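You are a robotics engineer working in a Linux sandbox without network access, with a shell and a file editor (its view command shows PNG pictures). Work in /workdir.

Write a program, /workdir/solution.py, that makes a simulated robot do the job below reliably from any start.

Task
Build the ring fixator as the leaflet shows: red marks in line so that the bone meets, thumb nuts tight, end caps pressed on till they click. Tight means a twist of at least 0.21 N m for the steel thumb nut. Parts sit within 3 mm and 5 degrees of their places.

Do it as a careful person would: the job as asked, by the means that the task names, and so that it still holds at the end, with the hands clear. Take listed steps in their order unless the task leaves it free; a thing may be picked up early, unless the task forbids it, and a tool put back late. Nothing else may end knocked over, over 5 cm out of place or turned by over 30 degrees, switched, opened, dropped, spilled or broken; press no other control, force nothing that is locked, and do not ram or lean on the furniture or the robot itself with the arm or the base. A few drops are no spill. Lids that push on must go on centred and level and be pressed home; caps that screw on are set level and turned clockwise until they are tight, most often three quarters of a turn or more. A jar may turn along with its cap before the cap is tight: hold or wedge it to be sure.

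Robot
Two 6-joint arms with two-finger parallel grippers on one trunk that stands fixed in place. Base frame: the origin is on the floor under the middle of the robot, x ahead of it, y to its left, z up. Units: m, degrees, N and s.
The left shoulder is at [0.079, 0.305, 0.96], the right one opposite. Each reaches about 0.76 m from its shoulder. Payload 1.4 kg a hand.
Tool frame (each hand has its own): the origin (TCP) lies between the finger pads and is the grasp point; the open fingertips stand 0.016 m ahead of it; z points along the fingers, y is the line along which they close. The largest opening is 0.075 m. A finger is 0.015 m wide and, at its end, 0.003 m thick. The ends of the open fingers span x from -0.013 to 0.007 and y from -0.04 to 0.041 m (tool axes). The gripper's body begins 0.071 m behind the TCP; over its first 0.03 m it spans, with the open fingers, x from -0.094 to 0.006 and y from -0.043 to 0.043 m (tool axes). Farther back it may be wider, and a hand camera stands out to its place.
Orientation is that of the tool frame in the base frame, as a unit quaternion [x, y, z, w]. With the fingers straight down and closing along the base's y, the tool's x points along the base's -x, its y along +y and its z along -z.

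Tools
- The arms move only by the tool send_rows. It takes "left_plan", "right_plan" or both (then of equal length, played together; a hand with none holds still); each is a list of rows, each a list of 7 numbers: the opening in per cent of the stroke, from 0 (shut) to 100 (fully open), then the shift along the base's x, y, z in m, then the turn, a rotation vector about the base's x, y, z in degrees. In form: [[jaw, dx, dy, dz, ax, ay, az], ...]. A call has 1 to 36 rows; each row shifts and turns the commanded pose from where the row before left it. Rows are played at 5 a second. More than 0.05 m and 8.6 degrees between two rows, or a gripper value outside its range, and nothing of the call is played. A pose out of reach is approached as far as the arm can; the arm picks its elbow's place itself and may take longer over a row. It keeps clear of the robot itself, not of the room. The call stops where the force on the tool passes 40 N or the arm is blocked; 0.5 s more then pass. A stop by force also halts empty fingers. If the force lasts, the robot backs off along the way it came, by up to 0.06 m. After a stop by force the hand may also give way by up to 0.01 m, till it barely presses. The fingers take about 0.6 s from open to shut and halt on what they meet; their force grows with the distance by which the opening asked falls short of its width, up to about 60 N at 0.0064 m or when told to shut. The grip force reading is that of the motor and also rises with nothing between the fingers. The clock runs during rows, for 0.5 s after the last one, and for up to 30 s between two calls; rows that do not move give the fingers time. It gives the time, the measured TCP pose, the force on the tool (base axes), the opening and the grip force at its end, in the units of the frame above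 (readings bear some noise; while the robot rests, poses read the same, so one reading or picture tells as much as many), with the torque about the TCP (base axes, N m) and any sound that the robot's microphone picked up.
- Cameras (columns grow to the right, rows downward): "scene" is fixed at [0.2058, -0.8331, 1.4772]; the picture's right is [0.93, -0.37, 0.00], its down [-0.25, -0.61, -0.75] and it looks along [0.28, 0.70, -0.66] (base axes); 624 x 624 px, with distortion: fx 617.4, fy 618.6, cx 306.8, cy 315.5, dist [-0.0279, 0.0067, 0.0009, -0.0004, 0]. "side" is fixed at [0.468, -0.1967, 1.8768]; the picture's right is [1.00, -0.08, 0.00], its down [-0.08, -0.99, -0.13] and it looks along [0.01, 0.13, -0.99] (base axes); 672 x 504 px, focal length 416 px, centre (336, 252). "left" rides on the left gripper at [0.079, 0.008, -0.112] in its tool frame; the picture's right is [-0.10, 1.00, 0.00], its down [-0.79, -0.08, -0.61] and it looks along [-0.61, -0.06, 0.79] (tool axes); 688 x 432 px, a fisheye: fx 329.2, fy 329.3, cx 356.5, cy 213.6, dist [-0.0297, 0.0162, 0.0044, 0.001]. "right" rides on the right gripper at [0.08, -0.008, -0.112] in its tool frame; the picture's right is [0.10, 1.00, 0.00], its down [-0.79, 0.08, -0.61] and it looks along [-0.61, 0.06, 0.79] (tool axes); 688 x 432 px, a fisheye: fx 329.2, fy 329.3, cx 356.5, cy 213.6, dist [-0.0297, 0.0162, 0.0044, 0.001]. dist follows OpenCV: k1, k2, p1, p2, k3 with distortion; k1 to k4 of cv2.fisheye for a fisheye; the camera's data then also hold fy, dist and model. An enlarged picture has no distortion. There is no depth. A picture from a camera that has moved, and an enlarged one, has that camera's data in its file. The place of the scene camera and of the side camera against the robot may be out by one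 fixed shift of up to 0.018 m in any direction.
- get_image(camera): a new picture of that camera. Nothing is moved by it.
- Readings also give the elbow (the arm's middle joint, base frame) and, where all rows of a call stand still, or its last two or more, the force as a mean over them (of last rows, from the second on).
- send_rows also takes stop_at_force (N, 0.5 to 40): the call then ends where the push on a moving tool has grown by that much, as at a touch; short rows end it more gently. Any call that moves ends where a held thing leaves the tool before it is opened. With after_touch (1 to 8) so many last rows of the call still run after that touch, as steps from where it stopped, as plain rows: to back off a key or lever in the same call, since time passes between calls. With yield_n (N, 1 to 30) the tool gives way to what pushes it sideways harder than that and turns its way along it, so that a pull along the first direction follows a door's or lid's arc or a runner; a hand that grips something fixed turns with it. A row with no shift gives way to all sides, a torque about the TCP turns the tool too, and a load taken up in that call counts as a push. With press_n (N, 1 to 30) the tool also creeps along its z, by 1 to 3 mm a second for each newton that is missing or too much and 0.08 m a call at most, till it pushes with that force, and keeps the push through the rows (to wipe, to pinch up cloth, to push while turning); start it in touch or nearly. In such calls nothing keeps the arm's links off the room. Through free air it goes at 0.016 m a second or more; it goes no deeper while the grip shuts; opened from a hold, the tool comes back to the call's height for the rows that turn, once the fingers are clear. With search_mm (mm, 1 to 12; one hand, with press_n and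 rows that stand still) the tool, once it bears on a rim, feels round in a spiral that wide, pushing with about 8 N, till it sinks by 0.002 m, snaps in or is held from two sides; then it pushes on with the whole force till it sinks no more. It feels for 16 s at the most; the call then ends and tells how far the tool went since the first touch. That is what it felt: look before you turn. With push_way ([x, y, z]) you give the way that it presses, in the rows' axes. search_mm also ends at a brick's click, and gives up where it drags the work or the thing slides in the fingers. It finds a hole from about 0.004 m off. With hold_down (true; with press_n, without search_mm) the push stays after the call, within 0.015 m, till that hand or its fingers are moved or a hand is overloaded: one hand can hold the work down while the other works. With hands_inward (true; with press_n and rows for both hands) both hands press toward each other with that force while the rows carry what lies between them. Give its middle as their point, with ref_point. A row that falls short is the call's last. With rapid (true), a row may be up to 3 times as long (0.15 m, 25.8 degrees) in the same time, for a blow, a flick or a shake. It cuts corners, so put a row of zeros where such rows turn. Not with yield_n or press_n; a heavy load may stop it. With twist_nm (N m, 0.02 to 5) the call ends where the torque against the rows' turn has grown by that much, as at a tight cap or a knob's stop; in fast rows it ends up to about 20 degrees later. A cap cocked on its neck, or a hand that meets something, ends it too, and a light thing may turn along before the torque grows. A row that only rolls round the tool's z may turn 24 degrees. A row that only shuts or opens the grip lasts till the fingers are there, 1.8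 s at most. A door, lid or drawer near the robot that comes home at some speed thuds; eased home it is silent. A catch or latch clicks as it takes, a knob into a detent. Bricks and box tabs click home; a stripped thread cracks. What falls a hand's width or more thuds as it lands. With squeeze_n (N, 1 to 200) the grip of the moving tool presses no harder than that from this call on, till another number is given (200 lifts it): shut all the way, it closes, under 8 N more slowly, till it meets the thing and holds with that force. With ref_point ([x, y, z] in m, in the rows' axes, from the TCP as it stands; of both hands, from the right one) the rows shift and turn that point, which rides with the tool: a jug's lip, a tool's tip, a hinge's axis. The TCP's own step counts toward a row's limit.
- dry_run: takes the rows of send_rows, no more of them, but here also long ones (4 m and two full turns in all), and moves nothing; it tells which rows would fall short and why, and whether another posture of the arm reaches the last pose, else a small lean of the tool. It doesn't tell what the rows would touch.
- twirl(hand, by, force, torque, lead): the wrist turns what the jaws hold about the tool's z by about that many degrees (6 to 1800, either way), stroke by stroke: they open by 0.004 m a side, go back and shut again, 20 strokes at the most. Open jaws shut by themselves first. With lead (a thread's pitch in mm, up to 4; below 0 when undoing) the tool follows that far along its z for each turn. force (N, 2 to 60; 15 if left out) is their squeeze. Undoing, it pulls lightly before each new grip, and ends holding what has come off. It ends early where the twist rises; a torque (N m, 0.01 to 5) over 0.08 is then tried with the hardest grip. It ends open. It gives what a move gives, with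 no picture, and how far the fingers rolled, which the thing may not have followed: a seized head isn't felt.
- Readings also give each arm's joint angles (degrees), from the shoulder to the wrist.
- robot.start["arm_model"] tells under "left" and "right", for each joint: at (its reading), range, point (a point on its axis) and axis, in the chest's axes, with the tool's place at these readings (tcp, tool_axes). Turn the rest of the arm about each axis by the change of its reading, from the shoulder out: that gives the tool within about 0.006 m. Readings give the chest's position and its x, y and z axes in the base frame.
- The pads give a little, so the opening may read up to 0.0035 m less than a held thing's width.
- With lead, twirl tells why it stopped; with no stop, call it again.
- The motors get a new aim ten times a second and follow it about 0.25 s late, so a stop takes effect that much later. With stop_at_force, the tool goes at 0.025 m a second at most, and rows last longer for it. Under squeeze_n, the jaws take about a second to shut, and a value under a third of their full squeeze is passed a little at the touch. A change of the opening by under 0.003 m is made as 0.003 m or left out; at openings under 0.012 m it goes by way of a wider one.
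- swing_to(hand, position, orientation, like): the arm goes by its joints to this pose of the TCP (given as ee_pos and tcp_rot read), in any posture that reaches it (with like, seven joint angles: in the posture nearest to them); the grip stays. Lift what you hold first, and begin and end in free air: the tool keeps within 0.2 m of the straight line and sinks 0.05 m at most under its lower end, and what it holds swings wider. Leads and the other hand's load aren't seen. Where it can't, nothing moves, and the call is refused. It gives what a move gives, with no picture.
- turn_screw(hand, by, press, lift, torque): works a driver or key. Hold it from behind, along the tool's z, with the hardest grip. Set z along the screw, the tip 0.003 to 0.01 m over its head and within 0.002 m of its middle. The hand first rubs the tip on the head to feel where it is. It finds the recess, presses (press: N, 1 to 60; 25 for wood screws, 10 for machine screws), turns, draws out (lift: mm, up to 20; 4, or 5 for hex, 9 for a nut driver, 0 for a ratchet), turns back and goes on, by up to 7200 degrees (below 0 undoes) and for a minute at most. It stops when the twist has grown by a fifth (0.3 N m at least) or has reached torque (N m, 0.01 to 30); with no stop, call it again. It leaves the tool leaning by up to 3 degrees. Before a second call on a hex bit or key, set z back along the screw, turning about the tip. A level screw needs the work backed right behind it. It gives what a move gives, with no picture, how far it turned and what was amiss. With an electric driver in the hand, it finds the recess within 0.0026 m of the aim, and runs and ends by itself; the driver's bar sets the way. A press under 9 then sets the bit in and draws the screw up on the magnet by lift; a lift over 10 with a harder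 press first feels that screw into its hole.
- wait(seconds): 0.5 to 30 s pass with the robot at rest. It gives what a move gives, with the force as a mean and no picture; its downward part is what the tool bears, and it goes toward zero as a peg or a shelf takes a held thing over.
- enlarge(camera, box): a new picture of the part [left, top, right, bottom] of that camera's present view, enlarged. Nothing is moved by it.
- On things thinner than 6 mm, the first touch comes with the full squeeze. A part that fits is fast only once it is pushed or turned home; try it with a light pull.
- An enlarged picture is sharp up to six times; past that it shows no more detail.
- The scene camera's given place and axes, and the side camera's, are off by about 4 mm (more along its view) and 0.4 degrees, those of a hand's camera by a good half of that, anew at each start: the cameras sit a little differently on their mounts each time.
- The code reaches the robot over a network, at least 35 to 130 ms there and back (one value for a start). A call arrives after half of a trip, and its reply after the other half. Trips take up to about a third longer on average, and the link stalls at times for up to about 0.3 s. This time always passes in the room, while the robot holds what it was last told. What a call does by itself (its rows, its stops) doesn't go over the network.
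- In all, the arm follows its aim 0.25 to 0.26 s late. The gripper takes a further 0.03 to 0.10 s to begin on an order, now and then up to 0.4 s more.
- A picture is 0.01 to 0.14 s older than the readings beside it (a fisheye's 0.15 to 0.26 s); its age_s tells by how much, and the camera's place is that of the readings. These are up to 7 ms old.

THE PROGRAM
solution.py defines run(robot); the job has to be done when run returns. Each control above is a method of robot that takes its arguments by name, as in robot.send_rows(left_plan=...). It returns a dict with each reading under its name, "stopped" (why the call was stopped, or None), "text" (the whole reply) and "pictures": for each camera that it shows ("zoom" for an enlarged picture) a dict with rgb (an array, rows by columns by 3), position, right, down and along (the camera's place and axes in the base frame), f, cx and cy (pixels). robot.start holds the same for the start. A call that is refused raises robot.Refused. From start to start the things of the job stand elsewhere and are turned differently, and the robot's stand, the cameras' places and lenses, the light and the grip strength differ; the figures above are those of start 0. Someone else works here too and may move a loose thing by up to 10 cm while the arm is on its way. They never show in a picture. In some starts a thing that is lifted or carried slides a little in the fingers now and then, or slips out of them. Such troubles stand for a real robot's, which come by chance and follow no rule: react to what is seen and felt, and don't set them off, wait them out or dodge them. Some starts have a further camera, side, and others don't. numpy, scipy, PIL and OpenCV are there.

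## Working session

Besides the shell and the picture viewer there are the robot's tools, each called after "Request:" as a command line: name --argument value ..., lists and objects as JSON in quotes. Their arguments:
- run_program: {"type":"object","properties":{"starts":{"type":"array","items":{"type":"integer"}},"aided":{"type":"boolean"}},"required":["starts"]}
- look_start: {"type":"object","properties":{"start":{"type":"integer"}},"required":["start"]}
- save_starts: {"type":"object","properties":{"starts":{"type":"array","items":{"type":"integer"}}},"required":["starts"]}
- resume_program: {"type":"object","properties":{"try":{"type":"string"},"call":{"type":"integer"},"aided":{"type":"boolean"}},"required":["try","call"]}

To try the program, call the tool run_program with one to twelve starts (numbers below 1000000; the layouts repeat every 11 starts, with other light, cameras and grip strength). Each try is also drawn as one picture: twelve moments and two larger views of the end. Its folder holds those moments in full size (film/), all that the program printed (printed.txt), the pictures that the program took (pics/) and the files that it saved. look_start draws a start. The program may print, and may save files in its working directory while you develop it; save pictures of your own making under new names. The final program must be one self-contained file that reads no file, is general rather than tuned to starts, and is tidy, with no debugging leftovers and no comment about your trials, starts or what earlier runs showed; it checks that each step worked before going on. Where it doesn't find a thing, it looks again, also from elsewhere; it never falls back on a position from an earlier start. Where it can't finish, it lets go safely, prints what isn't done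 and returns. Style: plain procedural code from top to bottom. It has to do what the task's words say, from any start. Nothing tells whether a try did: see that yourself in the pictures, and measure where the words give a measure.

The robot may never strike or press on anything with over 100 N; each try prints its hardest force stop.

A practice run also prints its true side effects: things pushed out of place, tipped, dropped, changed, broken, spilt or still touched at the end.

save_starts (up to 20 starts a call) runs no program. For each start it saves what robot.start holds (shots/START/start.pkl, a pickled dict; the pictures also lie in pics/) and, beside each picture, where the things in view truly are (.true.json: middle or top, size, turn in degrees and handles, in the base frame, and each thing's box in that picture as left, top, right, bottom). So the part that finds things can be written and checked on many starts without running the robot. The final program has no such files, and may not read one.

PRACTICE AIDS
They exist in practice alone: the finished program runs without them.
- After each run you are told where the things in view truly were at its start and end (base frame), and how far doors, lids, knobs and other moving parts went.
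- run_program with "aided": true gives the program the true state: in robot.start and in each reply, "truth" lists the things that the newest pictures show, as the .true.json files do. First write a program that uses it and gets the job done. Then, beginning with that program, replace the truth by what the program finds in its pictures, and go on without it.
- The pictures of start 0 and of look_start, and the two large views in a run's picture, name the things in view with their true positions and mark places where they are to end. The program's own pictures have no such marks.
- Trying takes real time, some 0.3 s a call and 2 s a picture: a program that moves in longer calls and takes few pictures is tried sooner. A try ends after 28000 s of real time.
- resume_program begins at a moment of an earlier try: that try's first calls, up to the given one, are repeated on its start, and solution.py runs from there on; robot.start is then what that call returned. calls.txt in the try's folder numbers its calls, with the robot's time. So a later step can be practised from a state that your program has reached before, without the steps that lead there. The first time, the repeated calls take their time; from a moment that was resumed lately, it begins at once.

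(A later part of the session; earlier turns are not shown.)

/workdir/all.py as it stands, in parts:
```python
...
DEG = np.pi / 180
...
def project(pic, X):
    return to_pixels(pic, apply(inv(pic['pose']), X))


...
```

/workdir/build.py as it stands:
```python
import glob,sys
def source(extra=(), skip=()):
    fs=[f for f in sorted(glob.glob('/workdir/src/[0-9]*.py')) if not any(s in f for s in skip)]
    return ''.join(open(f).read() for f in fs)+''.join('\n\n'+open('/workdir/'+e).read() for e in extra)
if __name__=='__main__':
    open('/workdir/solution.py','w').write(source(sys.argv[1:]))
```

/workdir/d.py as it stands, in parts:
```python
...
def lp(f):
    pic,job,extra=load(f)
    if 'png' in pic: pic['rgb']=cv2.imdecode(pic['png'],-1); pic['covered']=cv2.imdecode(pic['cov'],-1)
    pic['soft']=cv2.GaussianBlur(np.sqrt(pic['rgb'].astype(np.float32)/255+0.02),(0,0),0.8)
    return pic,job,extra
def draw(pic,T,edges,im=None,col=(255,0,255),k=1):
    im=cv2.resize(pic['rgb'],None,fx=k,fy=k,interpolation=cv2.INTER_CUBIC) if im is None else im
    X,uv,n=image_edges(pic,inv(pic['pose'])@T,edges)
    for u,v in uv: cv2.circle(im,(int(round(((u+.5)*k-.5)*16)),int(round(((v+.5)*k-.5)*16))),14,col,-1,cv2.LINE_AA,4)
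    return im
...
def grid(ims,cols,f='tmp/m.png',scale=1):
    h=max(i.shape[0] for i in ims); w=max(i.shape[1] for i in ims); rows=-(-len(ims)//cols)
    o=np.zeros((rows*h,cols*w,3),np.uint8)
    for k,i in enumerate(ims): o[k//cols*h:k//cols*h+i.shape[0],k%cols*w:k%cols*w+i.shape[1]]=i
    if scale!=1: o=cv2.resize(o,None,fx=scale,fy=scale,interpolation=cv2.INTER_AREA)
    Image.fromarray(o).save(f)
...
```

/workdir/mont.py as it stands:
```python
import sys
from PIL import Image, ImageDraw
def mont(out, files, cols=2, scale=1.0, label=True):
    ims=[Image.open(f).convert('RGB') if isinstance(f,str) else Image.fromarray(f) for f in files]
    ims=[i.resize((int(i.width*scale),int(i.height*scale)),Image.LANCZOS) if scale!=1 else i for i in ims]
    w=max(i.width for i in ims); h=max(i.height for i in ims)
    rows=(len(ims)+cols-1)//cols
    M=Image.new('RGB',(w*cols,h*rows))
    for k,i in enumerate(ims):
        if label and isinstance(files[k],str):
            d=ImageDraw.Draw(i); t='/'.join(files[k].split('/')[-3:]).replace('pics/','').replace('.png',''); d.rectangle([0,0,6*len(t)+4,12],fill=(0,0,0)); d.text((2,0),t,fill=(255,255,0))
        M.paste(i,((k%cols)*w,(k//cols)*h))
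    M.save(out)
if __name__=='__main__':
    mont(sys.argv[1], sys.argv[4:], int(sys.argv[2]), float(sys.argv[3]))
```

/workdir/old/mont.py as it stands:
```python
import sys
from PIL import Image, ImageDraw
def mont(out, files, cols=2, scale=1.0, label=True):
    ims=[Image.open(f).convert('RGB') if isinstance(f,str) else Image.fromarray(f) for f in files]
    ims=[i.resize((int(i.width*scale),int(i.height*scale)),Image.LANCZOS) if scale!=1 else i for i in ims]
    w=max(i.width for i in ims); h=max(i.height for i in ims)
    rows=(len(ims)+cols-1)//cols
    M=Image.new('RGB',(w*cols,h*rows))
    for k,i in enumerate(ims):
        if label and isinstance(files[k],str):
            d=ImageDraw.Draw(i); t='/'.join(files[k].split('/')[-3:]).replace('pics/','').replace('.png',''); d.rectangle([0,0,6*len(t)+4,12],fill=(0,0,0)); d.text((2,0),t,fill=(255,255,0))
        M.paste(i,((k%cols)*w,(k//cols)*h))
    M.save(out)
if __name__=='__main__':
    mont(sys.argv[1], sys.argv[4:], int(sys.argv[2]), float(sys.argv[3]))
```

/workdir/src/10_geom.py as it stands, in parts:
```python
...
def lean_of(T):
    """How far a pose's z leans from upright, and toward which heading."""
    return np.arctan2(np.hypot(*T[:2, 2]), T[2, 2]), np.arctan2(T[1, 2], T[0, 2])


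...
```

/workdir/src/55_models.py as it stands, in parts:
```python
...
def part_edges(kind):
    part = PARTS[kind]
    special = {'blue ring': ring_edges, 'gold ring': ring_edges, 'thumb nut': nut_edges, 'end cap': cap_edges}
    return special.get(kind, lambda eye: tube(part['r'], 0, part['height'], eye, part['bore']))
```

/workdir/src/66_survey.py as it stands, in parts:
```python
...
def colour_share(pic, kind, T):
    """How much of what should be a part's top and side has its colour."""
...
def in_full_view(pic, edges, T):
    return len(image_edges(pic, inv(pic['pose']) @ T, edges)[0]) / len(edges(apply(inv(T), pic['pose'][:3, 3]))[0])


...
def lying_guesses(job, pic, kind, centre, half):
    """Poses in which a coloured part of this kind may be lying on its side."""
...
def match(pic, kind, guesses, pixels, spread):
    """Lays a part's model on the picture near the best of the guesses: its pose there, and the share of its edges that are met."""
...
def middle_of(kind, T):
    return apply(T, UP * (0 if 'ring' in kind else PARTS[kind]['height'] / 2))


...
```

View /workdir/tmp/m.png

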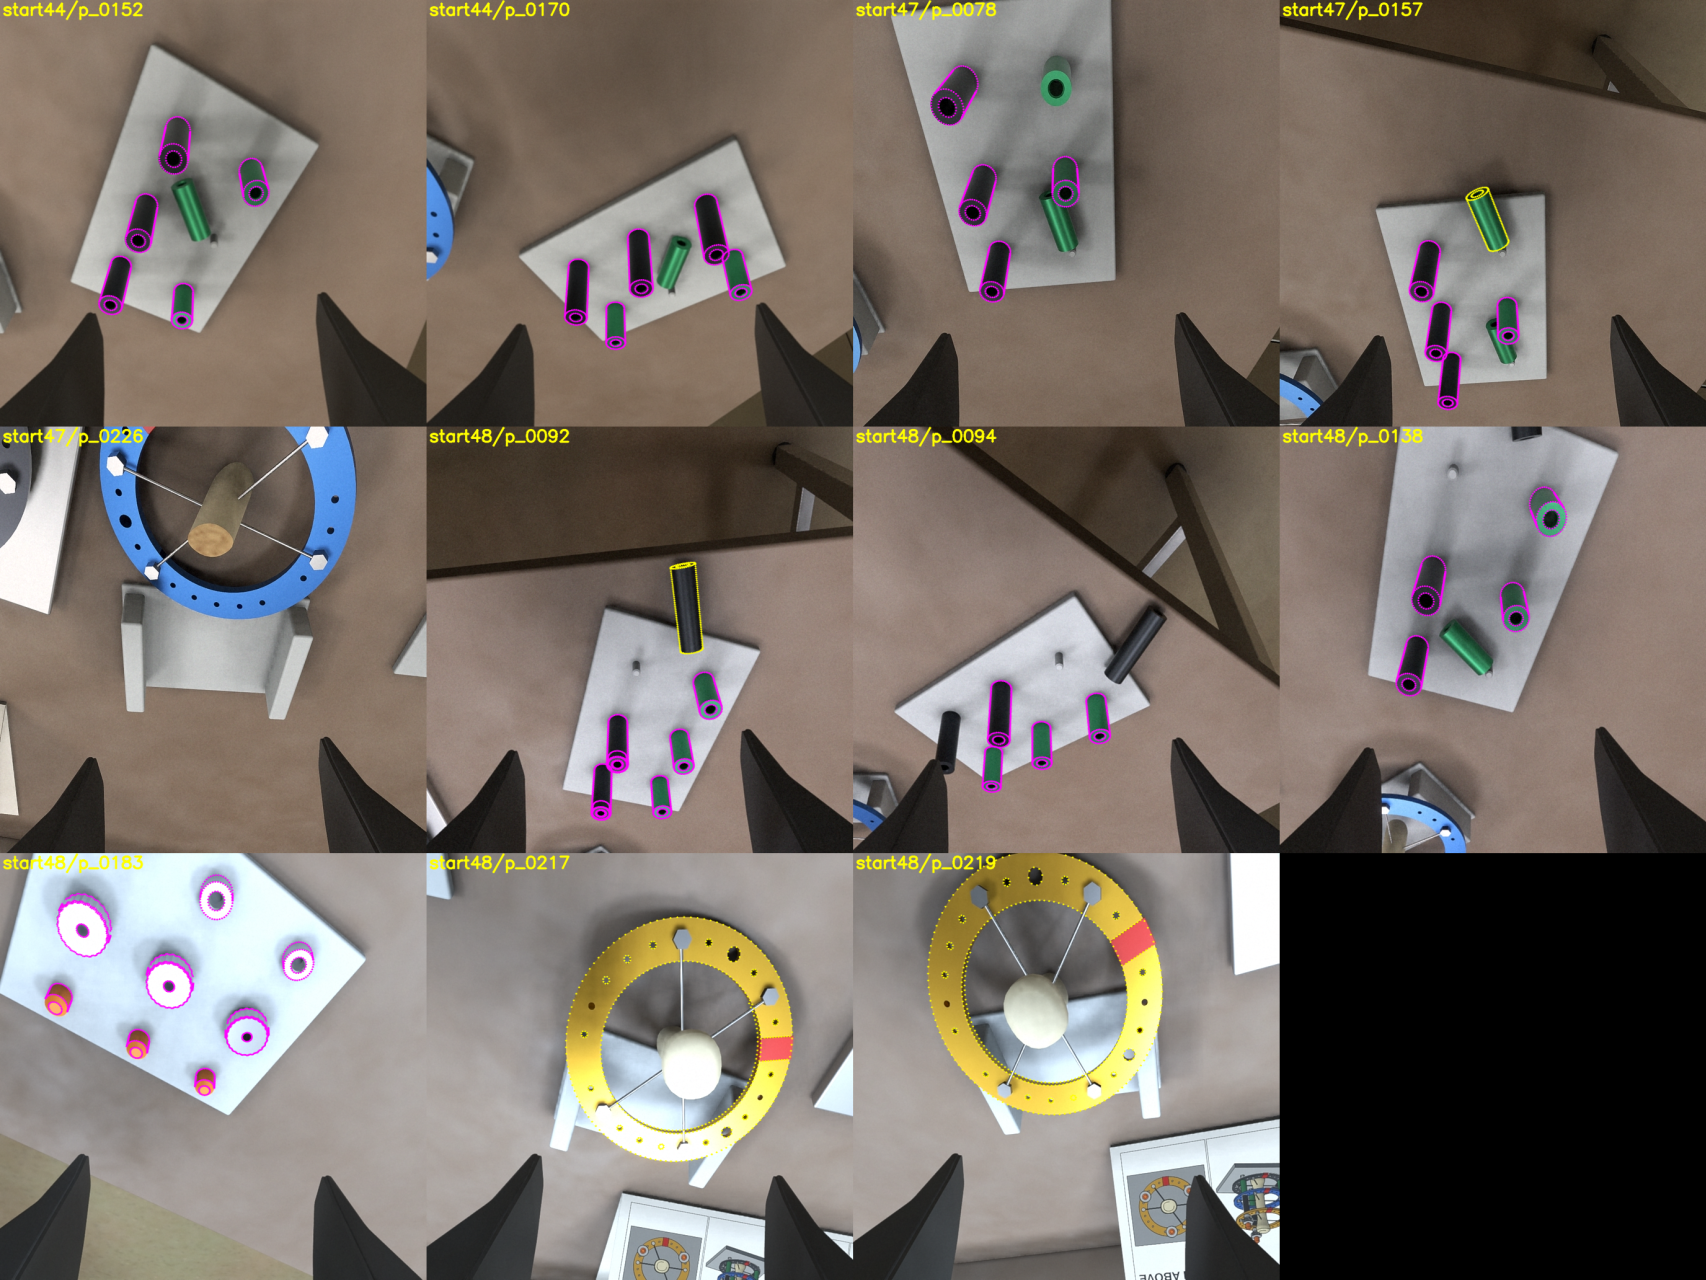

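```bash
cd /workdir && cat > t45.py <<'E'
from d import *
ims=[]
for f,kind in (('44/p_0152','short spacer'),('44/p_0170','short spacer'),('48/p_0138','short spacer'),('48/p_0094','long spacer'),('47/p_0078','short spacer'),('48/p_0153','short spacer')):
    pic,job,ex=lp('runs/027_start%s_drop.pkl'%f)
    G=lying_guesses(job,pic,kind,ex['centre'],0.16); im=cv2.resize(pic['rgb'],None,fx=2,fy=2,interpolation=cv2.INTER_CUBIC); best=(0,None)
    for g in G:
        T,share=match(pic,kind,g,12,0.004); print(f,middle_of(kind,g[0]),round(share,2),round(colour_share(pic,kind,T),2),np.round(np.array(lean_of(T))/DEG),round(in_full_view(pic,part_edges(kind),T),2))
        draw(pic,T,part_edges(kind),im,k=2)
    t=[t for t in ex['truth'] if t['tilt']>3 and t['name']==kind][0]; u,v=np.clip(project(pic,np.array(t['centre']))*2,200,1176).astype(int)
    ims.append(im[v-200:v+200,u-200:u+200])
grid(ims,3,scale=1)
E
python3 t45.py
```

```text
44/p_0152 [0.4998 0.3239 0.7518] 0.69 1.0 [89. 18.] 1.0
44/p_0152 [0.5838 0.3119 0.7518] 0.66 0.96 [ 78. 172.] 1.0
44/p_0152 [0.4788 0.3659 0.7518] 0.42 0.75 [93. 21.] 1.0
44/p_0170 [0.5009 0.3241 0.7518] 0.72 1.0 [89. 18.] 1.0
44/p_0170 [0.5959 0.3271 0.7518] 0.8 0.88 [93. 30.] 1.0
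44/p_0170 [0.4879 0.3821 0.7518] 0.62 0.83 [100.  54.] 1.0
44/p_0170 [0.5799 0.3181 0.7518] 0.77 0.88 [95. 30.] 1.0
44/p_0170 [0.4809 0.3731 0.7518] 0.61 0.83 [100.  54.] 1.0
48/p_0138 [0.4908 0.2988 0.7504] 0.72 1.0 [89. 38.] 1.0
48/p_0138 [0.4898 0.2998 0.7504] 0.7 1.0 [89. 38.] 1.0
48/p_0138 [0.4658 0.3338 0.7504] 0.53 0.29 [74.  3.] 1.0
48/p_0138 [0.4668 0.3338 0.7504] 0.5 0.29 [80.  4.] 1.0
48/p_0138 [0.4058 0.3498 0.7504] 0.37 0.62 [95. 39.] 1.0
48/p_0138 [0.4068 0.3508 0.7504] 0.37 0.71 [97. 42.] 1.0
48/p_0094 [0.5048 0.2669 0.7504] 0.73 1.0 [89. 20.] 0.92
48/p_0094 [0.4678 0.2969 0.7504] 0.68 1.0 [83. 28.] 1.0
48/p_0094 [0.4528 0.2889 0.7504] 0.68 1.0 [85. 29.] 1.0
48/p_0094 [0.2958 0.3869 0.7504] 0.62 1.0 [88. 71.] 1.0
48/p_0094 [0.3388 0.3319 0.7504] 0.61 1.0 [83.  7.] 1.0
47/p_0078 [0.4822 0.4157 0.7532] 0.65 1.0 [90. 28.] 1.0
47/p_0078 [0.4612 0.4137 0.7532] 0.52 0.92 [78.  3.] 1.0
48/p_0153 [0.4903 0.2985 0.7504] 0.73 1.0 [89. 38.] 1.0
48/p_0153 [0.4633 0.3345 0.7504] 0.49 1.0 [100.  19.] 1.0
48/p_0153 [0.4653 0.3355 0.7504] 0.49 1.0 [102.  20.] 1.0
48/p_0153 [0.4073 0.3535 0.7504] 0.46 0.33 [79. 41.] 1.0
48/p_0153 [0.4083 0.3535 0.7504] 0.46 0.33 [78. 41.] 1.0
48/p_0153 [0.4083 0.3545 0.7504] 0.5 0.33 [77. 41.] 1.0
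```

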